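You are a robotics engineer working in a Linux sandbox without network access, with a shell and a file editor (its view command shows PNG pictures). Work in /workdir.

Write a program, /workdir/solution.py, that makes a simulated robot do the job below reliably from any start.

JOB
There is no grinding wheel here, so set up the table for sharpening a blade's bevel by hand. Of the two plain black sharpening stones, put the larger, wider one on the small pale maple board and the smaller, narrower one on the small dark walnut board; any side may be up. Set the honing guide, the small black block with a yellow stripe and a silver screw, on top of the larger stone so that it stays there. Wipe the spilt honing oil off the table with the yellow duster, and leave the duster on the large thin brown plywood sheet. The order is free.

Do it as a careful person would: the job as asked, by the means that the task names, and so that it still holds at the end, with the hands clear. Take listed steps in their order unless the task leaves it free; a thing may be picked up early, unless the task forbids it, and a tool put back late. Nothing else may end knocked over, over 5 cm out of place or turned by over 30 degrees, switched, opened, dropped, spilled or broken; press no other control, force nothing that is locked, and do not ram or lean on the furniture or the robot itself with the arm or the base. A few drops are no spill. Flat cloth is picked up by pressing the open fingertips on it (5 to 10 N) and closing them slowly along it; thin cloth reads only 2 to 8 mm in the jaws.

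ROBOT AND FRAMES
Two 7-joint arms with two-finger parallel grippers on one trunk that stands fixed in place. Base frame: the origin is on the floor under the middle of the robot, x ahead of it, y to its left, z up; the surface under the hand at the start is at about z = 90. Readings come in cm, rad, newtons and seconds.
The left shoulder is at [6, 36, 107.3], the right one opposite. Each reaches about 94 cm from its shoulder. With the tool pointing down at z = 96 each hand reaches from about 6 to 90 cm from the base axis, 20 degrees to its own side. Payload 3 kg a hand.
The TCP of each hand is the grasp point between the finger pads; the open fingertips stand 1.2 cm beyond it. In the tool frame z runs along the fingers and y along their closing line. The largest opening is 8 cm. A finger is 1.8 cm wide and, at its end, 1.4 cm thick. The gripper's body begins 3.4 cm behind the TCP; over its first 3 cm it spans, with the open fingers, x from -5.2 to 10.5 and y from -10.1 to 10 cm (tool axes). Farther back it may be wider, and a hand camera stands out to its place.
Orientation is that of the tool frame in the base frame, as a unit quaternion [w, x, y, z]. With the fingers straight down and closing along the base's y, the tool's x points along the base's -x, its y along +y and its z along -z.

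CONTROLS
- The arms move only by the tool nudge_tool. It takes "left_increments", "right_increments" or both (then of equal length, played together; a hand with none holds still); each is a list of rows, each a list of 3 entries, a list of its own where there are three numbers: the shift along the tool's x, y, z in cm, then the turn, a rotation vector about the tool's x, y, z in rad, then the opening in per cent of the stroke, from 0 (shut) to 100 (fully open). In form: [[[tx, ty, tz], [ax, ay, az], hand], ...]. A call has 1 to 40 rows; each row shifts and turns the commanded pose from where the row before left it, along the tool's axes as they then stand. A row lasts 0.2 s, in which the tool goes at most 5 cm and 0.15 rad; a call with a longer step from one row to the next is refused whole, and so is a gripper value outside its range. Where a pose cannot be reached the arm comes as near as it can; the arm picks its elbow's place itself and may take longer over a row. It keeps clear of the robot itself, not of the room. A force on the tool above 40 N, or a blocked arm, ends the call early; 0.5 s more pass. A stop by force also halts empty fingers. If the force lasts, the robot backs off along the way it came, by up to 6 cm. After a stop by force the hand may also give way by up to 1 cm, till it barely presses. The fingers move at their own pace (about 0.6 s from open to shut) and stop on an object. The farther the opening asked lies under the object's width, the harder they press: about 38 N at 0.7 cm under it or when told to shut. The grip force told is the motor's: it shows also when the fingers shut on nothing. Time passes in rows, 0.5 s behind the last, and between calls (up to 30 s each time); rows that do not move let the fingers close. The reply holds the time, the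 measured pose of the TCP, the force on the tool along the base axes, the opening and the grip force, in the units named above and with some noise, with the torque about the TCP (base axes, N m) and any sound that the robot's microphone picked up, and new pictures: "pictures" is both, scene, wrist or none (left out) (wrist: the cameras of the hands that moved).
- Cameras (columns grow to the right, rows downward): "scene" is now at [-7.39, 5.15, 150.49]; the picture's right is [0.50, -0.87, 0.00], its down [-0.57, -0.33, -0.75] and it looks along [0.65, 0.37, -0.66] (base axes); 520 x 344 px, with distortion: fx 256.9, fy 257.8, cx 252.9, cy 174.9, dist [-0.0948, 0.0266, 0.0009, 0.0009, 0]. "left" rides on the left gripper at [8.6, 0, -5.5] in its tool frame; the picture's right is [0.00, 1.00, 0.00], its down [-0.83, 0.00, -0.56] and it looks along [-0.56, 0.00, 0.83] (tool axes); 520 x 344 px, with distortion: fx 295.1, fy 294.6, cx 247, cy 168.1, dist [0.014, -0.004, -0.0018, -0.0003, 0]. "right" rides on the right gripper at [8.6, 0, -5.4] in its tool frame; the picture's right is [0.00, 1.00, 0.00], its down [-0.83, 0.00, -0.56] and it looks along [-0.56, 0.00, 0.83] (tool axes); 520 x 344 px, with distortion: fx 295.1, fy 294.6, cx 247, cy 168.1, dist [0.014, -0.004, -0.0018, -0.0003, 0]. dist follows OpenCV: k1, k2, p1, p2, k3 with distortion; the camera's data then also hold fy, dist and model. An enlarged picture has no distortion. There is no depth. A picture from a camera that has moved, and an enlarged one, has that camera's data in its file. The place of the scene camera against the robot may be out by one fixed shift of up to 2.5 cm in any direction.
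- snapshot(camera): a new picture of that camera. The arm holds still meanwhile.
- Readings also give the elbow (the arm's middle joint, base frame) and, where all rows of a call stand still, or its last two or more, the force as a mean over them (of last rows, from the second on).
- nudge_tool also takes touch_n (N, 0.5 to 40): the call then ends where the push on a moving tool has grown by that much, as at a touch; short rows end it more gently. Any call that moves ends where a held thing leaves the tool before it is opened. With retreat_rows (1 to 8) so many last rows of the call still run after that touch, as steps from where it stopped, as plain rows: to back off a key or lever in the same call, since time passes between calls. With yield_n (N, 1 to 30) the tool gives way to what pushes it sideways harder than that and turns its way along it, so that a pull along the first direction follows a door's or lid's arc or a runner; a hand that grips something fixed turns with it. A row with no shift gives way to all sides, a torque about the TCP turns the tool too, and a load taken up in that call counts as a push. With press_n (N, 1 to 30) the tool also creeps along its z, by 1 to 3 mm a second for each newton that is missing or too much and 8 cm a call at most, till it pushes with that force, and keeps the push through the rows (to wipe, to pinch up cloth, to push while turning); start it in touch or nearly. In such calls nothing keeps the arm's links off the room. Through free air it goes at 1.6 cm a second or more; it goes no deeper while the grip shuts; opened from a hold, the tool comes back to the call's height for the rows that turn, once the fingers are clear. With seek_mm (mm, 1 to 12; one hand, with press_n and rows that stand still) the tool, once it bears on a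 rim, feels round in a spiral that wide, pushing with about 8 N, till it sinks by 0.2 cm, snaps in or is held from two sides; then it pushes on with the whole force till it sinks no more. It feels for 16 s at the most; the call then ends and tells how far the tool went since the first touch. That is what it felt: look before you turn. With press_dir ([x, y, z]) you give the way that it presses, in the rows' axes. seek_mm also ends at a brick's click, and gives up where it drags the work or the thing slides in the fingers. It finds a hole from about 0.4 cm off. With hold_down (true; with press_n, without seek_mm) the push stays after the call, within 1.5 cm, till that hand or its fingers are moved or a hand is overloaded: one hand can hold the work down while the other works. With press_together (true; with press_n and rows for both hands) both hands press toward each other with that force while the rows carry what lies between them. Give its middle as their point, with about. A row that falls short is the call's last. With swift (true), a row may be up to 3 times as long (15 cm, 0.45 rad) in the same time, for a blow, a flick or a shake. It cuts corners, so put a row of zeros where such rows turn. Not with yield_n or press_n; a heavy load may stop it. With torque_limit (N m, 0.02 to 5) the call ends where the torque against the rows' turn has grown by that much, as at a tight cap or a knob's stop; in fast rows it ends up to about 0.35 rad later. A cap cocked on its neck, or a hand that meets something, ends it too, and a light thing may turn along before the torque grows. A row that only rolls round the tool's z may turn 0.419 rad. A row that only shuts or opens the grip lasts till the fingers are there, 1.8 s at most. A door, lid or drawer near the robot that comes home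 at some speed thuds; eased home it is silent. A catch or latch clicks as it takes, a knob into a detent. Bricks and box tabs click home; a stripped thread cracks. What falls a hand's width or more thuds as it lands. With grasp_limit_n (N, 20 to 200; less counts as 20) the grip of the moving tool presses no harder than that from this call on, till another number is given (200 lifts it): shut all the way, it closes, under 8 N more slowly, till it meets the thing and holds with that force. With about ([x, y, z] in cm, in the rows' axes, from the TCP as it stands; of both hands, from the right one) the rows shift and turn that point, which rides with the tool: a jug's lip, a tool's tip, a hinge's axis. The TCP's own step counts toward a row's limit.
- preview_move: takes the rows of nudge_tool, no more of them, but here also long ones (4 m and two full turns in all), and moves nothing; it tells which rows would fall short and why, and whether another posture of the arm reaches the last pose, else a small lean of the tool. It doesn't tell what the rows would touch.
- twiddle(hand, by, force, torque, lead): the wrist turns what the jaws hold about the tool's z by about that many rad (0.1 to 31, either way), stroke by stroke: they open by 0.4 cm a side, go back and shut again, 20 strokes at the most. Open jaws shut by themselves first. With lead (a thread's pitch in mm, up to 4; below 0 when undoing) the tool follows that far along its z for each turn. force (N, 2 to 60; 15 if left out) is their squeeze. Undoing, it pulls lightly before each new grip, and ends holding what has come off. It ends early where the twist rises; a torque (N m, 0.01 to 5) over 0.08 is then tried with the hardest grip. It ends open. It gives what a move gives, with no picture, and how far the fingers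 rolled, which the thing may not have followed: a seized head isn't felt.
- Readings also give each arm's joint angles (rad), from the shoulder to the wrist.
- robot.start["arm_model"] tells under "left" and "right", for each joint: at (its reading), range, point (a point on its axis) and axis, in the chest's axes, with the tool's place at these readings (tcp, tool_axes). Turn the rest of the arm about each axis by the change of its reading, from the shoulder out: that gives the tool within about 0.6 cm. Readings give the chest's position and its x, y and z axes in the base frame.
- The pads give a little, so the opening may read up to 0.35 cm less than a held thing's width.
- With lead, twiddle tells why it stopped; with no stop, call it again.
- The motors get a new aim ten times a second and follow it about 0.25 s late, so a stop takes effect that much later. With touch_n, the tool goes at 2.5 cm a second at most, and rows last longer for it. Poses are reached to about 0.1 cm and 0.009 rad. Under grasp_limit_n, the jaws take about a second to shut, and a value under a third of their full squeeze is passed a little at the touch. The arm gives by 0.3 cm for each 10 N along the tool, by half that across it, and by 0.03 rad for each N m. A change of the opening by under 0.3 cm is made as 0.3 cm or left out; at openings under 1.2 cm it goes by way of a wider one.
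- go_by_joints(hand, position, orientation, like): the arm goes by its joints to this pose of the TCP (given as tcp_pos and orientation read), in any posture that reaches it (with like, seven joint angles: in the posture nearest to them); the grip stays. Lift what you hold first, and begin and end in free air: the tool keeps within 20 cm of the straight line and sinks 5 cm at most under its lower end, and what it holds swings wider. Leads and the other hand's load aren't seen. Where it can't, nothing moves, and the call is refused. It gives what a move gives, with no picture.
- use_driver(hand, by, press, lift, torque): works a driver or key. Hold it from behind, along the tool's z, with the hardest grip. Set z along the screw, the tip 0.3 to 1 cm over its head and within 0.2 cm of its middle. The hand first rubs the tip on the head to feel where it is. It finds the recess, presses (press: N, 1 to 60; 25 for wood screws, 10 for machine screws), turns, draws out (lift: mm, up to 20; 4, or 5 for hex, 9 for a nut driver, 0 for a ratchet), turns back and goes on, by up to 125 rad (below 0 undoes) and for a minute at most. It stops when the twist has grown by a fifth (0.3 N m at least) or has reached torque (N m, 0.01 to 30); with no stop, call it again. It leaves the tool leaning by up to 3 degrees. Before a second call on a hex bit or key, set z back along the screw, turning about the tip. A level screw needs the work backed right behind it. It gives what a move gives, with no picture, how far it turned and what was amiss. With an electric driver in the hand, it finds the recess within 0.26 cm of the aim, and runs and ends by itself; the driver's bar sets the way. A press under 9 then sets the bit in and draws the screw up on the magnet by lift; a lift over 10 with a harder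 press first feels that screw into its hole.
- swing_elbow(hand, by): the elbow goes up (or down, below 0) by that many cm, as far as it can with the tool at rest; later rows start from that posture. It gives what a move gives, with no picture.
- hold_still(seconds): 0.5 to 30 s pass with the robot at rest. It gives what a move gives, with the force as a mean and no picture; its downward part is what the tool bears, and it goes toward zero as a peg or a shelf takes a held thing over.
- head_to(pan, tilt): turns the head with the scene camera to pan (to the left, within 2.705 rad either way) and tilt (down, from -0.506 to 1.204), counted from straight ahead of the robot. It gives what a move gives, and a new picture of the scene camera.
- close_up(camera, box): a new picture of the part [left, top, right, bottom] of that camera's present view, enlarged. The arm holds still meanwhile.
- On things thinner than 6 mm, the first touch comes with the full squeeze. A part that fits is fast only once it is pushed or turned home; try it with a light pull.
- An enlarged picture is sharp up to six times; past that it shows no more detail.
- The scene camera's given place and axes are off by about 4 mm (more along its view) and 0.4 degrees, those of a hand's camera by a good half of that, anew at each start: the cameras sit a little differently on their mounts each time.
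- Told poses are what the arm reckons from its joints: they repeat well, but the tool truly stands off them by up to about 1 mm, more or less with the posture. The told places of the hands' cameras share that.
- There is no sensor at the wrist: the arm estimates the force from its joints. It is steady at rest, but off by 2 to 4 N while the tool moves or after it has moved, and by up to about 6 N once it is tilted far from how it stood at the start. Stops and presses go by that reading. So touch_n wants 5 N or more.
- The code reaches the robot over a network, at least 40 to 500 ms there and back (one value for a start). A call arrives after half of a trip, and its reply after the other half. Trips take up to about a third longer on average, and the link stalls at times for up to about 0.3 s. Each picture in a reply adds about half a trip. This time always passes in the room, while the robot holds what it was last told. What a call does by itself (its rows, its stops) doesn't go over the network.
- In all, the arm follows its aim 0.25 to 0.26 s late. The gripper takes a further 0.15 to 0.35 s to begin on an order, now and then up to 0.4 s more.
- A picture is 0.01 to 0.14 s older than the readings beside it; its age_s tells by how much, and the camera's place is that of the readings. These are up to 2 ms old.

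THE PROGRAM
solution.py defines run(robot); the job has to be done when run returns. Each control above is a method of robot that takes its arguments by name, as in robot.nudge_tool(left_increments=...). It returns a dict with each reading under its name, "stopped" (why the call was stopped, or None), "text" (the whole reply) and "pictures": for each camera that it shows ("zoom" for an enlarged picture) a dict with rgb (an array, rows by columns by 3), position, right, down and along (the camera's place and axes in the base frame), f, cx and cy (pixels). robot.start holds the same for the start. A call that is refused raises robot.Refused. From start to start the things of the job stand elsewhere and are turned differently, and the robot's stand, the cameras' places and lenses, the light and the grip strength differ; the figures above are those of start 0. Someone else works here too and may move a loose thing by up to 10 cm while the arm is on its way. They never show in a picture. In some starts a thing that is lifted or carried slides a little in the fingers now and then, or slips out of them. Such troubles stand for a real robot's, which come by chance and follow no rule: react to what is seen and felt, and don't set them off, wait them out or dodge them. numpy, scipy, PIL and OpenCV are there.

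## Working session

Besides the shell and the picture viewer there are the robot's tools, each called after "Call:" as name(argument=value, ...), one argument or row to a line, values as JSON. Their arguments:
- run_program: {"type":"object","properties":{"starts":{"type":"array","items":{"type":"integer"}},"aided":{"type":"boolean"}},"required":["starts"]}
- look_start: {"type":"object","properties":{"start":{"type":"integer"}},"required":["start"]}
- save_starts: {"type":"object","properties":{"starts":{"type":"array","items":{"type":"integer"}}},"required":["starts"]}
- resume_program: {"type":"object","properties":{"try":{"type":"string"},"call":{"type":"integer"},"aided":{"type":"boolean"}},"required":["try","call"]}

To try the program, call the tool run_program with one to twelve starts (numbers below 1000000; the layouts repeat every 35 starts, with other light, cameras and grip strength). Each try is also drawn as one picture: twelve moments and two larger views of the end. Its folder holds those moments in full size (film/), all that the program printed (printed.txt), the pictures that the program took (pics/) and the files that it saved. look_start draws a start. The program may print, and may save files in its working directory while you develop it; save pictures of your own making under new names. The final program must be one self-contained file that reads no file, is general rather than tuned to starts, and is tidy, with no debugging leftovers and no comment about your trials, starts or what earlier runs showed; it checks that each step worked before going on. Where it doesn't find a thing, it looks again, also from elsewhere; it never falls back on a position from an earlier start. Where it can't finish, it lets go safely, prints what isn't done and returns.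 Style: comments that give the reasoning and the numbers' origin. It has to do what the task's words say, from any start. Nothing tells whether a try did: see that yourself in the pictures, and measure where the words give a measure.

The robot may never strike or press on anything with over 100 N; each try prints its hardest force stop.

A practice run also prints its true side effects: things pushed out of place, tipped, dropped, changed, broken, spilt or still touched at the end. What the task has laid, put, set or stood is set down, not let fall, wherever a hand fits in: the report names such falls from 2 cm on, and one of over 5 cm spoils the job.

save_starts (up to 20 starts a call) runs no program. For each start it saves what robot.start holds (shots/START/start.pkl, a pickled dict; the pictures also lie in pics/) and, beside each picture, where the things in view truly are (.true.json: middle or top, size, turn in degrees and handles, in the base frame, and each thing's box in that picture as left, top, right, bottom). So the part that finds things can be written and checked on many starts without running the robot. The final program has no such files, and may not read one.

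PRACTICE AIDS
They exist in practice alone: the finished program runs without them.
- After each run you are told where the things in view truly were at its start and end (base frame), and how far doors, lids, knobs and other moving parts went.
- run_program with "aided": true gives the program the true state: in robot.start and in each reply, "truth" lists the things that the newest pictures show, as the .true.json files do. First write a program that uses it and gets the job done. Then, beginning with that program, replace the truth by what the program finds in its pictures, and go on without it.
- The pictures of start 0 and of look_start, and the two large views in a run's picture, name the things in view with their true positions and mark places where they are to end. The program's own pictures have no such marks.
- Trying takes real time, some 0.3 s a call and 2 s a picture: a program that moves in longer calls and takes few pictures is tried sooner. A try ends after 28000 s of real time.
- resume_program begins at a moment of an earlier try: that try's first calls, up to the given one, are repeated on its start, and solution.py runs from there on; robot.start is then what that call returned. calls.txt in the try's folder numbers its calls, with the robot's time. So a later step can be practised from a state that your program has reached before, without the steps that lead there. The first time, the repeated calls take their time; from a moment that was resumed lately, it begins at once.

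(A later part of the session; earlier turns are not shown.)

```bash
cd /workdir && ls && ls dev && wc -l dev/p*.py && nproc
```

```text
dev
dev_bak1
dev_bak2
dev_bak3
dev_bak4
pics
runs
shots
solution.py
start0
view
b_data.sh
b_dev.sh
b_final.sh
b_truth.sh
base.py
e1.py
e2.py
ed.py
fake.py
fake2.py
fk.sh
hook_data.py
hook_log.py
hook_probe.py
hook_truth.py
lg.py
lint.py
mc.py
mcbg.sh
mcd.py
mont.py
p1_geom.py
p2_arm.py
p3_stub.py
p3_vision.py
p4_plan.py
p5_motion.py
p6_job.py
par.sh
pc.py
solution_v1.py
solution_v2.py
summ.py
t_c0.py
t_c1.py
t_c2.py
t_c3.py
t_c4.py
t_c5.py
t_col.py
t_cover.py
t_cover2.py
t_cover3.py
t_d1.py
t_d2.py
t_d3.py
t_d4.py
t_d5.py
t_d6.py
t_dead.py
t_e1.py
t_e2.py
t_end.py
t_g2.py
t_g3.py
t_g4.py
t_g5.py
t_g6.py
t_g7.py
t_guide.py
t_lay.py
t_nl.py
t_np.py
t_np2.py
t_oil.py
t_plan.py
t_riv.py
t_s.py
t_s24.py
t_s24b.py
t_s25.py
t_st.py
t_v1.py
t_v2.py
t_v3.py
t_v4.py
t_v5.py
t_v6.py
t_v6old.py
t_v7.py
t_v8.py
t_v9.py
t_z.py
vt.py
   177 dev/p1_geom.py
   167 dev/p2_arm.py
     2 dev/p3_stub.py
   449 dev/p3_vision.py
   319 dev/p4_plan.py
   166 dev/p5_motion.py
   667 dev/p6_job.py
    13 dev/pc.py
  1960 total
2
```

```bash
cd /workdir && cat dev/p6_job.py
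```

```text
# ------------------------------------------------------------------ the job

class Job(Scene):
    """Decides what to do next, does it and checks it."""

    def __init__(self, robot):
        super().__init__()
        self.robot = robot
        self.hands = {name: Hand(robot, name) for name in HANDS}
        self.arms = [hand.arm for hand in self.hands.values()]
        self.bench = None             # outline of a part of the bench top that is surely there
        self.doubt = True             # is a survey needed before anything more is done?
        self.surveyed = False         # has nothing been handled since the last survey?
        self.vain_surveys = 0
        self.missed = Counter()       # how often each thing seemed to have left its place
        self.goal = None              # the thing that the last step was for
        self.tries = Counter()        # how many steps there have been for each thing
        self.failed = []              # grasps that came to nothing
        self.way_back = None          # where the held duster came from, and the height for carrying it
        self.retake = set()           # things to be taken up wherever they lie: dropped ones, and ones just freed

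    def take_turn(self, arm, places):
        """The hand of that arm, once the other one is out of its way."""
        self.surveyed = False
        for hand in self.hands.values():
            if hand.arm is not arm:
                hand.make_room([place[:2] for place in places])
        return self.hands[arm.hand]

    def on_bench(self, xy):
        return cv2.pointPolygonTest(self.bench, tuple(map(float, xy)), True) > -1.0

    # ---- looking

    def survey(self):
        """Finds everything in pictures from high up, and in nearer ones where those leave doubt.
        A survey that fails is repeated from other places."""
        self.doubt = True
        sway = (0.0, 0.25, -0.25)[self.vain_surveys % 3]
        self.vain_surveys += 1
        # The hand that has reached over to the other's side goes back first.
        hands = sorted(self.hands.values(),
                       key=lambda hand: hand.arm.side * (hand.arm.bearing(hand.pose) - hand.start_bearing))
        for hand in hands:
            hand.travel(hand.stations(sway)[0])
        views = [view for hand in hands for view in hand.look_around(sway)]
        before = self.things
        unsure = self.read(views, before)
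        if unsure:
            for xy in unsure.values():
                views += self.look_nearer(xy) if xy is not None else []
            unsure = self.read(views, before, lenient=True)
        if self.spill is None and self.vain_surveys < 3:
            unsure["oil"] = None
        if unsure:
            raise Trouble(f"the pictures do not show the {', '.join(unsure)}")
        if self.bench is None:
            marks = [thing.xy for thing in (*self.things.values(), self.cloth, self.oil) if thing.xy is not None]
            self.bench = cv2.convexHull(np.array(marks, np.float32))
        self.doubt, self.surveyed, self.vain_surveys = False, True, 0

    def look_nearer(self, xy):
        arm, poses = sightings(self.arms, xy)
        views = []
        for pose in poses:
            hand = self.take_turn(arm, poses)
            hand.travel(pose)
            views.append(hand.look())
        return views

    def look_at(self, hand, name, lenient=False):
        """Finds that thing anew in a near picture. If it or another one seems to have left its place,
        one picture is not enough to go by, and a survey is called for."""
        view, held, known = hand.look(), hand.held, self.things[name]
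        self.follow(view, name, held, lenient)
        moved = [name] * bool(np.linalg.norm(self.things[name].xy - known.xy) > 2.5)
        moved += [other.name for other in self.others(name)
                  if (held is None or other.name != held.name) and self.gone(view, other.name, held)]
        for suspect in moved:
            # A thing that has twice been surveyed for that reason is just hard to see.
            if self.missed[suspect] < 2:
                self.missed[suspect] += not self.doubt
                self.doubt = True
        return self.things[name]

    def stayed(self, hand, name, tolerance):
        """Is the block still in its place? With the fingers about it, a picture tells no more than that."""
        known = self.things[name]
        if np.linalg.norm(self.look_at(hand, name, lenient=True).xy - known.xy) > tolerance:
            return False
        self.things[name] = known
        return True

    # ---- what is done and what comes next

    def in_place(self, name):
        """A block's middle has to be well inside its support; the stone's top is only 2.6 cm wide."""
        if name == DUSTER:
            return np.mean(self.things[PLYWOOD].inset(self.cloth.points) > -0.5) > 0.93
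        block, under = self.things[name], self.things[BELONGS_ON[name]]
        return abs(block.foot - under.top) < 0.5 and under.inset(block.xy) > (0.3 if name == GUIDE else 1.8)

    def to_do(self):
        """The things that still need handling. The duster comes first: it may lie over a board,
        and no stack is there yet to be brushed by it."""
        return [name for name in (DUSTER, SMALL, LARGE, GUIDE)
                if not self.in_place(name) or name in self.retake or name == DUSTER and self.oil.area]

    def undone(self):
        if self.doubt:
            return ["the last look at the bench failed, so no part of the job is known to be done"]
        return ([f"the {name} is not on the {BELONGS_ON[name]}" for name in BLOCK_SIZE if not self.in_place(name)]
                + ["no oil was found"] * (self.spill is None)
                + ["oil is left on the bench"] * bool(self.oil.area)
                + ["the duster is not on the plywood"] * (not self.in_place(DUSTER)))

    def next_plan(self):
        """A plan for the thing begun, else for the first one that has any. A thing that keeps
        failing lets the others go first, and is given up in the end."""
        for goal in sorted(self.to_do(), key=lambda name: (self.tries[name] // 6, name != self.goal)):
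            if self.tries[goal] < 12 and (plan := self.duster_step() if goal == DUSTER else self.block_step(goal)):
                self.goal = goal
                self.tries[goal] += 1
                return plan
            if self.in_place(goal):                   # it fell where it belongs and is best left there
                self.retake.discard(goal)
        return None

    @contextmanager
    def supposing(self, *boxes):
        """For looking a step ahead: meanwhile these boxes stand in for the things of their names."""
        things, self.things = self.things, {**self.things, **{box.name: box for box in boxes}}
        try:
            yield
        finally:
            self.things = things

    def plan_move(self, name, spots):
        block, guide = self.things[name], self.things[GUIDE]
        if name != GUIDE and guide.foot > block.top - 0.5 and block.inset(guide.xy) > -1:
            return None
        return best_move(self.arms, block, spots, self.others(name), self.on_bench, self.failed)

    def enabling_move(self, name, spots, then):
        """A move of the block to one of the spots after which `then` finds a plan, or None."""
        best = (np.inf, None)
        for _ in range(6):
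            move = self.plan_move(name, spots)
            if move is None or move.cost + 3 >= best[0]:
                break
            put = move.result
            with self.supposing(put):
                if sequel := then():
                    best = min(best, (move.cost + sequel.cost, move), key=lambda pair: pair[0])
            spots = [spot for spot in spots if np.linalg.norm(spot.xy - put.xy) > 4.5
                     or spot.yaw is not None and abs(wrap(spot.yaw - put.yaw, np.pi)) > 0.5]
        return best[1]

    def enabling_push(self, name, then):
        """A push of the block after which `then` finds a plan, or None."""
        block, best = self.things[name], (np.inf, None)
        for put in self.push_spots(name):
            with self.supposing(put):
                sequel = then()
            if sequel and sequel.cost < best[0] and (push := best_push(self.arms, block, put, self.others(name))):
                best = min(best, (push.cost + sequel.cost, push), key=lambda pair: pair[0])
        return best[1]

    def clearing_step(self, plan, must_go, may_go, places):
        """What `plan` gives or, while blocks stand in its way, the move of one of as few of them as
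        will do. `places` are the kinds of spot to try for that, the best first."""
        def plan_without(names):
            with self.supposing(*(self.things[name].banished() for name in names)):
                return plan()

        for away in (must_go + list(more) for count in range(4) for more in combinations(may_go, count)):
            if not (found := plan_without(away)):
                continue
            if not away:
                return found
            for spots, name in product(places, away):
                if move := self.enabling_move(name, spots(name), lambda: plan_without(set(away) - {name})):
                    return move
        return None

    def duster_step(self):
        """The plan for the duster, or for a block in its way: straight to its board if it can be."""
        hindering = [name for name in BLOCK_SIZE if self.hinders_duster(self.things[name])]
        return self.clearing_step(self.plan_duster, hindering, [name for name in BLOCK_SIZE if name not in hindering],
                                  [self.safe_home_spots, self.parking_spots])

    def block_step(self, name):
        """The next step toward bringing the block home. One that is hemmed in, as after a fall, is
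        first pushed clear or has its neighbours taken away."""
        def parking():
            return self.plan_move(name, self.parking_spots(name))

        if (name != GUIDE or self.in_place(LARGE)) and (move := self.homing_step(name)):
            return move
        if self.in_place(name):
            return None
        if move := parking():
            # It has to wait, but not where the neighbours will hem it in again on their return.
            return move if name in self.retake else None
        self.retake.add(name)
        return self.clearing_step(lambda: parking() or self.enabling_push(name, parking), [],
                                  [other for other in BLOCK_SIZE if other != name], [self.parking_spots])

    def homing_step(self, name):
        """The move that brings the block home or else one that makes that possible: of a block in
        the way, of this one to where the other arm can take it, or of the stone that it is to go on."""
        def direct():
            return self.plan_move(name, self.home_spots(name))

        if move := direct():
            return move
        helps = []
        for other in BLOCK_SIZE:
            if other not in (name, BELONGS_ON[name]):
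                with self.supposing(self.things[other].banished()):
                    if direct():
                        helps += [(other, self.home_spots)] * (other != GUIDE) + [(other, self.parking_spots)]
        helps += [(name, self.relay_spots)] + [(LARGE, self.home_spots)] * (name == GUIDE)
        for other, spots in helps:
            if move := self.enabling_move(other, spots(other), direct):
                return move
        return None

    # ---- places for blocks

    def home_spots(self, name):
        """Places on the block's support, the nearer to the middle the better. A standing stone stays
        1 cm inside the rim; a lying one, longer than its board is wide, may stick out if it must."""
        under = self.things[BELONGS_ON[name]]
        if name == GUIDE:
            # Lengthwise on the stone there is most leeway along the guide, where it can slide.
            return [Spot(under.xy, under.top, 4 * abs(skew), under.yaw + skew) for skew in (0, -0.3, 0.3, -0.6, 0.6)]
        block, spots = self.things[name], []
        blocks = [box.surface(1.0) for box in self.others(name) if box.name in BLOCK_SIZE and box.foot < TABLE + 4]
        for offset, yaw in product(product((0, -2, 2, -3.5, 3.5), (0, -1.2, 1.2)), np.arange(12) * np.pi / 12):
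            put = replace(block, xy=under.xy + under.axes[:2, :2] @ offset, yaw=under.yaw + yaw)
            margin = under.inset(put.corners()).min()
            if margin > (1.0 if block.size[2] > 5 else -2.5) and self.cloth.distance(put) > 1.0 \
                    and all(put.inset(points).max() < -0.5 for points in blocks):
                spots.append(Spot(put.xy, under.top, 0.5 * np.linalg.norm(offset) + 2 * max(0, 1 - margin), put.yaw))
        return self.with_room_for_guide(spots) if name == LARGE and spots else spots

    def with_room_for_guide(self, spots):
        """The spots for the larger stone, each charged with what it would take to put the guide on it."""
        guide, height = self.things[GUIDE], self.things[LARGE].size[2]
        obstacles = Obstacles([box for box in self.others(GUIDE) if box.name != LARGE])
        tops = np.array([(*spot.xy, spot.height + height + 2.3 + HOVER + 1, spot.yaw) for spot in spots])
        extra = np.full(len(spots), 6.0)
        for arm in self.arms:
            direct = {}
            for cost, pose, _ in grasps(arm, guide, obstacles):
                direct.setdefault(pose[4], cost)
            for tilt, flip in product(TILTS[:5], (0, np.pi)):
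                poses = arm.wound(np.column_stack([tops[:, :3], tops[:, 3] + flip, np.full(len(tops), tilt)]))
                extra = np.minimum(extra, direct.get(tilt, 3 + tilt_cost(tilt)) + arm.solve(poses)[1])
        return [replace(spot, cost=spot.cost + more) for spot, more in zip(spots, extra - extra.min())]

    def safe_home_spots(self, name):
        """The spots on a stone's board at which the duster's work will not upset it."""
        if name == GUIDE or self.cloth.distance(self.things[BELONGS_ON[name]]) < 1.0:
            return []
        return [spot for spot in self.home_spots(name)
                if not self.hinders_duster(replace(self.things[name], xy=spot.xy, yaw=spot.yaw), 1.0)]

    def parking_spots(self, name):
        """Bare places on the bench, well away from all other things and from the duster's work."""
        block, spots = self.things[name], []
        low, high = self.bench.reshape(-1, 2).min(0), self.bench.reshape(-1, 2).max(0)
        for xy in product(np.arange(low[0], high[0], 2.0), np.arange(low[1], high[1], 2.0)):
            put = replace(block, xy=np.array(xy), foot=TABLE)
            if not self.on_bench(xy) or np.linalg.norm(put.xy - block.xy) < 4 or self.hinders_duster(put, 1.5):
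                continue
            gap = min(-box.inset(put.xy) for box in self.others(name)) - np.hypot(*block.size[:2]) / 2
            if gap > 1.0:
                spots.append(Spot(put.xy, TABLE, 0.03 * np.linalg.norm(put.xy - block.xy) + 0.3 * max(0, 5 - gap)))
< truncated lines 282-374 >
...thing other than the {name}")
        hand.opening, hand.load = 0.0, replace(grip, width=hand.width)
        hand.move(shifted(pose, HOVER * UP), step=0.7)
        self.check_load(hand)
        return True

    def check_load(self, hand):
        if abs(hand.width - hand.load.width) > 0.5:
            raise Trouble(f"the {hand.load.block.name} has slipped out of the fingers")

    def set_down(self, hand, placing):
        """Carries the block to its place, makes sure that its support is still there, and lets go."""
        grip, name = hand.load, hand.load.block.name
        for _ in range(4):
            self.carry(hand, self.viewpoints(hand, placing))
            if grip.seen_at(placing).foot < TABLE + 0.5:
                break
            planned = self.things[BELONGS_ON[name]]
            pose = moved_along(placing, planned, self.find_support(hand))
            if pose is not None and np.isfinite(placing_cost(hand.arm, grip, pose, Obstacles(self.others(name), 0.2))):
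                placing = pose
                break
            choice = best_placing(hand.arm, grip, self.home_spots(name), Obstacles(self.others(name)), placing[3])
            if choice is None:
                raise Trouble(f"the place for the {name} is out of reach now")
            placing = choice[1]
        else:
            raise Trouble(f"the place for the {name} does not stay put")
        hand.move(shifted(placing, HOVER * UP), step=1.5, turn=0.1)
        self.check_load(hand)
        self.let_go(hand, placing)
        if not self.stayed(hand, name, 2.0):
            self.doubt = True

    def viewpoints(self, hand, placing):
        """Just over the place; but the guide would hide the stone from there, so it rather waits beside it."""
        over = shifted(placing, HOVER * UP)
        if hand.load.seen_at(placing).foot < TABLE + 4:
            return [over]
        beside = np.array([shifted(over, side * heading(placing[3] + np.pi / 2)) for side in (-5.0, 5.0)])
        gaps = Obstacles(self.others(GUIDE)).clearance(hand.arm, beside, hand.load.width, hand.load)
        cost = hand.arm.solve(beside)[1] + gap_cost(gaps) + 0.05 * np.linalg.norm(beside[:, :2] - hand.pose[:2], axis=1)
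        return [beside[i] for i in np.argsort(cost) if np.isfinite(cost[i])] + [over]

    def find_support(self, hand):
        """Looks for what the held block is to go on; from higher up if that is not in view."""
        name = BELONGS_ON[hand.load.block.name]
        try:
            return self.look_at(hand, name)
        except Trouble:
            hand.move(*hand.arm.rising(hand.pose, hand.pose[2] + 10), step=2.0)
            return self.look_at(hand, name)

    def carry(self, hand, poses):
        """Takes the held block to the first of the poses to which there is a way."""
        name = hand.load.block.name
        for pose in poses:
            if way := carrying_way(hand.arm, hand.load, hand.pose, pose, self.others(name), self.on_bench):
                hand.move(*way, step=2.5, turn=0.12)
                self.check_load(hand)
                return
        raise Trouble(f"there is no way to carry the {name}")

    def let_go(self, hand, placing):
        """Lowers the block till it stands, opens slowly so that it can settle, and draws back."""
        grip, deepest = hand.load, shifted(placing, -1.2 * UP)
        for _ in range(6):
            before = hand.pose[2]
            if not hand.move(deepest, step=0.15, touch_n=TOUCH):
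                raise Trouble(f"there is nothing under the {grip.block.name}")
            # The force reading wanders by some newtons, so an early touch counts only if it repeats.
            if hand.pose[2] < placing[2] + 0.25 or before - hand.pose[2] < 0.3:
                break
        self.check_load(hand)
        pose = hand.pose
        hand.jaws(grip.width + 0.6, rows=3)
        hand.load = None
        self.retake.discard(grip.block.name)
        self.things[grip.block.name] = replace(grip.seen_at(pose), foot=grip.seen_at(placing).foot)
        hand.jaws(grip.opening, rows=2)
        hand.move(backed_off(pose, 4), backed_off(pose, APPROACH), step=1.0)

    def push_block(self, push):
        """Shoves the block along. Where it ends up, the next survey shows."""
        arm, name = push.arm, push.block.name
        hand = self.take_turn(arm, [push.start, push.end])
        hand.travel(way_out(arm, push.start)[-1])
        start = moved_along(push.start, push.block, self.look_at(hand, name))
        self.doubt = True
        if start is None:
            return
        hand.jaws(0.0)
        hand.descend(*arm.rising(backed_off(start, APPROACH), TRAVEL)[-2::-1], start)
        end = moved_along(push.end, push.block, self.things[name])
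        stuck = hand.move(end, step=0.4, touch_n=BUMP)
        hand.move(between([hand.pose, start], 1.0, 1)[0])
        hand.rise(among_things=True)
        hand.jaws(8.0)
        if stuck:
            raise Trouble(f"the {name} would not slide")

    # ---- the duster

    def strokes(self):
        """Corners of a back-and-forth path over the oil and 1.5 cm beyond it. The lanes, a finger's
        width apart, run along the nearest thing and come to it last, so that the cloth trails behind
        the fingers instead of being shoved against it."""
        nearest, yaws = min(self.things.values(), key=self.oil.distance), np.arange(72) * np.pi / 36
        axes = turned(yaws[nearest.inset(self.oil.xy + heading(yaws)[:, :2]).argmax()])[:2, :2]
        across, along = ((self.oil.points - self.oil.xy) @ axes).T
        low, high, corners = across.min() - 1.5, across.max() + 0.5, []
        for i, lane in enumerate(np.linspace(low, high, int(np.ceil((high - low) / 1.8)) + 1)):
            apart = np.abs(across - lane)
            beside = along[apart < apart.min() + 1.5]
            corners += [(lane, end) for end in (beside.min() - 1.5, beside.max() + 1.5)[::1 - 2 * (i % 2)]]
        # Corners are drawn toward the oil's middle as far as keeps the fingers 2 cm from everything.
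        tries = self.oil.xy + np.linspace(1, 0, 21)[:, None, None] * (np.array(corners) @ axes.T)
        gaps = -np.max([box.inset(tries) for box in self.things.values()], axis=0)
        return tries[np.minimum(gaps, 2.0).argmax(0), np.arange(len(corners))]

    def plan_pinch(self, arm):
        """The pinch nearest the cloth's middle with both fingertips on cloth, best at one height."""
        boards = [self.things[name] for name in BOARD_SIZE]
        offsets = [np.zeros(2)] + [r * heading(arm.bearing(self.cloth.xy) + np.pi + a)[:2]
                                   for r in (2, 4, 6, 8) for a in (0, -0.6, 0.6)]
        places = [(*(self.cloth.xy + d), support_height(self.cloth.xy + d, boards) + 0.3, 0.45 * np.linalg.norm(d))
                  for d in offsets]

        def charge(poses):
            feet = np.array(list(product((-1.5, 1.5), (-6.0, -4.0, 0.0, 4.0, 6.0), (0.0,))))
            feet = poses[:, None, :3] + feet @ turned(poses[:, 3]).transpose(0, 2, 1)
            bare, step = 1 - self.cloth.covers(feet).mean(1), np.ptp(support_height(feet[..., :2], boards), axis=1)
            return np.where((bare > 0.5) | (step > 0.7), np.inf, 12 * bare + 4 * step)

        in_way = [box for box in self.things.values()
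                  if box.name in BLOCK_SIZE or box.name != PLYWOOD and box.inset(self.cloth.xy) < 0]
        return best_cloth_pose(arm, places, Obstacles(in_way), 8.0, charge=charge)

    def plan_wiping(self, arm, from_yaw):
        """The pose at the beginning of the strokes."""
        corners = self.strokes()
        return best_cloth_pose(arm, [(*corners[0], TABLE + 0.8, 0)], Obstacles(self.things.values()), 1.0, from_yaw,
                               np.pad(corners - corners[0], ((0, 0), (0, 1))))

    def plan_laying(self, arm, from_yaw):
        """On the plywood; if that is out of this arm's reach, on the wiped place for the other one."""
        sheet = self.things[PLYWOOD]
        inward = -heading(arm.bearing(sheet.xy))[:2]
        places = [(*(sheet.xy + r * inward), sheet.top + 1.5, 0.8 * r) for r in (0, 1.5, 3)]
        if self.spill is not None and np.linalg.norm(self.cloth.xy - self.spill.xy) > 8:
            places.append((*self.spill.xy, TABLE + 1.5, 8.0))
        return best_cloth_pose(arm, places, Obstacles(self.others(PLYWOOD)), 5.0, from_yaw)

    def plan_duster(self):
        plans = []
        for arm in self.arms:
            if not (pinch := self.plan_pinch(arm)):
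                continue
            wipe = self.plan_wiping(arm, pinch[1][3]) if self.oil.area else (0.0, None)
            if lay := wipe and self.plan_laying(arm, (pinch[1] if wipe[1] is None else wipe[1])[3]):
                plans.append(Dusting(pinch[0] + wipe[0] + lay[0], arm, pinch[1], wipe[1], lay[1]))
        return min(plans, key=lambda plan: plan.cost, default=None)

    def use_duster(self, plan):
        """Pinches the duster up if it still lies as planned, wipes if need be, and lays it down."""
        arm, pinch = plan.arm, plan.pinch
        hand = self.take_turn(arm, [pose for pose in (pinch, plan.wipe, plan.lay) if pose is not None])
        hand.travel(arm.raised(pinch, TRAVEL))
        hand.jaws(8.0)
        for height in (None, pinch[2] + 14):
            if height:
                hand.descend(arm.raised(pinch, height))
            if self.missed[DUSTER] < 3 and not self.duster_stayed(hand.look()):
                self.missed[DUSTER] += 1
                self.doubt = True
                return
        self.pinch_up(hand, pinch)
        # Half the cloth's diagonal hangs down, and as much more as the pinch is off its middle.
        hang = CLOTH_RADIUS + np.linalg.norm(pinch[:2] - self.cloth.xy)
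        height = max(box.bulk.top for box in self.things.values()) + hang + 2
        self.way_back = shifted(pinch, 1.2 * UP), height
        self.lift_cloth(hand, height)
        if plan.wipe is not None:
            self.lower_cloth(hand, plan.wipe, height)
            self.wipe(hand, plan.wipe)
            self.lift_cloth(hand, height)
        self.lower_cloth(hand, plan.lay, height)
        hand.jaws(5.0, rows=3)
        hand.load = None
        self.retake.discard(DUSTER)
        hand.move(*arm.rising(hand.pose, TRAVEL + 4)[1:], step=2.5)
        self.doubt = True

    def pinch_up(self, hand, pinch):
        """Presses the open fingertips on the cloth, with the 5 to 10 N that it takes, and shuts them in 4 s."""
        hand.descend(shifted(pinch, 3 * UP))
        hand.move(shifted(pinch, -0.6 * UP), step=0.3, touch_n=TOUCH)
        openings = [8.0] * 4 + [*np.linspace(7.6, 0, 20)] + [0.0] * 3
        hand.nudge([(np.zeros(3), np.zeros(3), cm) for cm in openings], **hand.pressing(7))
        hand.opening, hand.load = 0.0, DUSTER

    def check_cloth(self, hand):
        if hand.width < CLOTH_IN_JAWS:
            raise Trouble("the duster is not in the fingers")

    def lift_cloth(self, hand, height):
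        hand.move(*hand.arm.rising(hand.pose, height)[1:], step=2.0)
        self.check_cloth(hand)

    def lower_cloth(self, hand, pose, height):
        """Over the place, high enough for the cloth to hang clear of all, then down onto it."""
        arm = hand.arm
        top, *way = arm.rising(pose, height)[:0:-1]
        allowed = arm.stretch(np.array([hand.pose, top])).max()
        hand.move(*(arm.drawn_in(step, allowed) for step in between([hand.pose, top], 8.0, 0.4)), step=3.0)
        self.check_cloth(hand)
        hand.descend(*way, shifted(pose, 3 * UP))
        hand.move(pose, step=0.4, touch_n=TOUCH)
        self.check_cloth(hand)

    def wipe(self, hand, pose):
        """Rubs over the oil. Whether all of it has gone, the next survey shows."""
        press = hand.pressing(6)
        hand.nudge([(np.zeros(3), np.zeros(3), 0.0)] * 3, **press)
        for corners in np.array_split(self.strokes()[1:], 2):
            hand.move(*([*xy, hand.pose[2], *pose[3:]] for xy in corners), step=1.5, **press)
            self.check_cloth(hand)
        self.oil = Patch([], self.oil.cell)

    # ---- the whole

    def recover(self):
        """After any trouble: whatever is still held is set down, and both hands come up."""
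        for hand in self.hands.values():
            hand.call("hold_still", seconds=0.5)
            grip = hand.load
            if isinstance(grip, Grip) and abs(hand.width - grip.width) < 1.0:
                self.put_aside(hand)
            elif grip == DUSTER and hand.width > CLOTH_IN_JAWS:
                self.take_back(hand)
            if hand.load is not None:
                self.retake.add(DUSTER if grip == DUSTER else grip.block.name)
                hand.jaws(min(8.0, hand.width + FINGER_ROOM), rows=3)
                hand.load = None
            hand.rise(among_things=True)

    def take_back(self, hand):
        """Lowers the held duster where it lay before or, failing that, right where it is."""
        try:
            self.lift_cloth(hand, self.way_back[1])
            self.lower_cloth(hand, *self.way_back)
        except Trouble:
            hand.move(shifted(hand.pose, (TABLE + 5 - hand.pose[2]) * UP), step=1.0, touch_n=TOUCH + 2)

    def put_aside(self, hand):
        """Sets the held block down on a free place or, failing that, right where it is."""
        name = hand.load.block.name
        self.things[name] = hand.held
        spots, obstacles = self.parking_spots(name), Obstacles(self.others(name))
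        if choice := best_placing(hand.arm, hand.load, spots, obstacles, hand.pose[3]):
            with suppress(Trouble):
                self.carry(hand, [shifted(choice[1], HOVER * UP)])
        self.check_load(hand)
        below = support_height(hand.held.xy, self.others(name))
        self.let_go(hand, shifted(hand.pose, (below - hand.held.foot) * UP))

    def work(self):
        """Goes on till a survey shows everything done, or three of them show no way to go on."""
        stuck = 0
        for _ in range(70):                           # the job without mishaps takes under 10 rounds
            try:
                if self.doubt or not (self.surveyed or self.to_do()):
                    self.recover()
                    self.survey()
                if plan := self.next_plan():
                    {Move: self.move_block, Push: self.push_block, Dusting: self.use_duster}[type(plan)](plan)
                elif self.surveyed and (not self.to_do() or (stuck := stuck + 1) == 3):
                    return
                else:
                    self.doubt = True
            except (Trouble, self.robot.Refused) as trouble:
                print(f"Trouble: {trouble}.")
                self.doubt = True
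                if self.vain_surveys >= 5:
                    break
        with suppress(Trouble, self.robot.Refused):
            self.recover()


def run(robot):
    job = Job(robot)
    job.work()
    for item in job.undone():
        print(f"Not done: {item}.")
```

```bash
cd /workdir && sed -n 278,378p dev/p6_job.py
```

```text
                continue
            gap = min(-box.inset(put.xy) for box in self.others(name)) - np.hypot(*block.size[:2]) / 2
            if gap > 1.0:
                spots.append(Spot(put.xy, TABLE, 0.03 * np.linalg.norm(put.xy - block.xy) + 0.3 * max(0, 5 - gap)))
        return spots

    def relay_spots(self, name):
        """Parking places at which the arm nearer to the block's goal can take it over."""
        block, goal = self.things[name], self.things[BELONGS_ON[name]]
        arm = min(self.arms, key=lambda arm: arm.distance(goal.xy))
        spots = [replace(spot, yaw=arm.bearing(spot.xy) + skew)
                 for spot in self.parking_spots(name) for skew in (0, -0.4, 0.4)]
        if not spots:
            return []
        taking = np.full(len(spots), np.inf)
        for tilt in TILTS[:5]:
            poses = arm.wound([(*spot.xy, TABLE + block.size[2] - 1, spot.yaw, tilt) for spot in spots])
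            taking = np.minimum(taking, arm.solve(poses)[1] + tilt_cost(tilt))
        return [replace(spot, cost=spot.cost + cost) for spot, cost in zip(spots, taking) if np.isfinite(cost)]

    def push_spots(self, name):
        """The places to which a low block can slide, square to its sides, without meeting anything,
        coming near the edge of what it lies on, or getting into the oil."""
        block, spots = self.things[name], []
        under = [box for box in self.others(name) if abs(box.top - block.foot) < 0.1 and box.inset(block.xy) > 0]
        walls = [box for box in self.others(name) if box.top > block.foot + 0.1]

        def room(put):
            rim = put.surface(0.5)
            return min([-box.inset(rim).max() for box in walls]
                       + [patch.distance(put) for patch in (self.cloth, self.oil) if patch.area])

        least = min(0.4, room(block) - 0.1)
        for yaw in block.yaw + np.arange(4) * np.pi / 2 if block.size[2] < 5 else ():
            for distance in range(1, 13):
                put = replace(block, xy=block.xy + distance * heading(yaw)[:2])
                margin = under[0].inset(put.xy) if under else on_plan(self.footing, put.xy[None, None]).item() - 3
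                if margin < 1 or room(put) < least:
                    break
                spots += [put] * (distance % 2 == 0)
        return spots

    def hinders_duster(self, block, spare=0.0):
        """Could the cloth sweep the block over? Held by its middle it spreads some 10 cm, and the
        strokes go 1.5 cm beyond the oil."""
        if DUSTER not in self.to_do():
            return False
        return (self.cloth.distance(block) < 3.0 + spare
                or self.things[PLYWOOD].inset(block.xy) > -1.0 - spare
                or bool(self.oil.area) and self.oil.distance(block) < 11.0 + spare)

    # ---- moving a block

    def move_block(self, move):
        hand = self.take_turn(move.arm, [move.grasp, move.placing])
        self.failed.append(move.grasp)
        if self.pick_up(hand, move.grasp, move.grip):
            self.set_down(hand, move.placing)
            self.failed.pop()
        hand.rise()

    def aim(self, hand, grasp, grip):
        """The grasp corrected by a new picture, or None if a correction will not do."""
        name = grip.block.name
        pose = moved_along(grasp, grip.block, self.look_at(hand, name))
        if self.doubt or pose is None:
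            return None
        cost = way_cost(hand.arm, way_out(hand.arm, pose), Obstacles(self.others(name), 0.2), grip.opening)
        return pose if np.isfinite(cost) else None

    def pick_up(self, hand, grasp, grip):
        """False if things are no longer where the plan had them, so that a new one is needed."""
        name, arm = grip.block.name, hand.arm
        hand.travel(way_out(arm, grasp)[-1])
        if (pose := self.aim(hand, grasp, grip)) is None:
            return False
        hand.opening = grip.opening
        hand.descend(*arm.rising(backed_off(pose, APPROACH), TRAVEL)[-2::-1])
        # The fingers go down only when two pictures running agree, as the block may be on the move.
        for _ in range(3):
            before, pose = pose, self.aim(hand, grasp, grip)
            if pose is None:
                return False
            if np.linalg.norm(pose[:2] - before[:2]) < 0.7:
                break
        if hand.move(backed_off(pose, APPROACH - 1.5), pose, step=0.5, touch_n=TOUCH + 2):
            raise Trouble(f"the fingers met something on their way to the {name}")
        if not self.stayed(hand, name, 0.9):
            hand.move(backed_off(pose, APPROACH), step=2.0)
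            return False
        # Slowly, so that the jaws push the block to their middle and square it without tipping it.
        hand.jaws(grip.width - 0.9, rows=5)
        # The guide may lie on another side than it seemed, and the jaws may have met its screw.
        least, most = (2.2, 4.8) if name == GUIDE else (grip.width - 0.5, grip.width + 0.3)
        if not least < hand.width < most:
            hand.jaws(grip.opening, rows=4)
            raise Trouble(f"the jaws found something other than the {name}")
        hand.opening, hand.load = 0.0, replace(grip, width=hand.width)
        hand.move(shifted(pose, HOVER * UP), step=0.7)
        self.check_load(hand)
        return True
```

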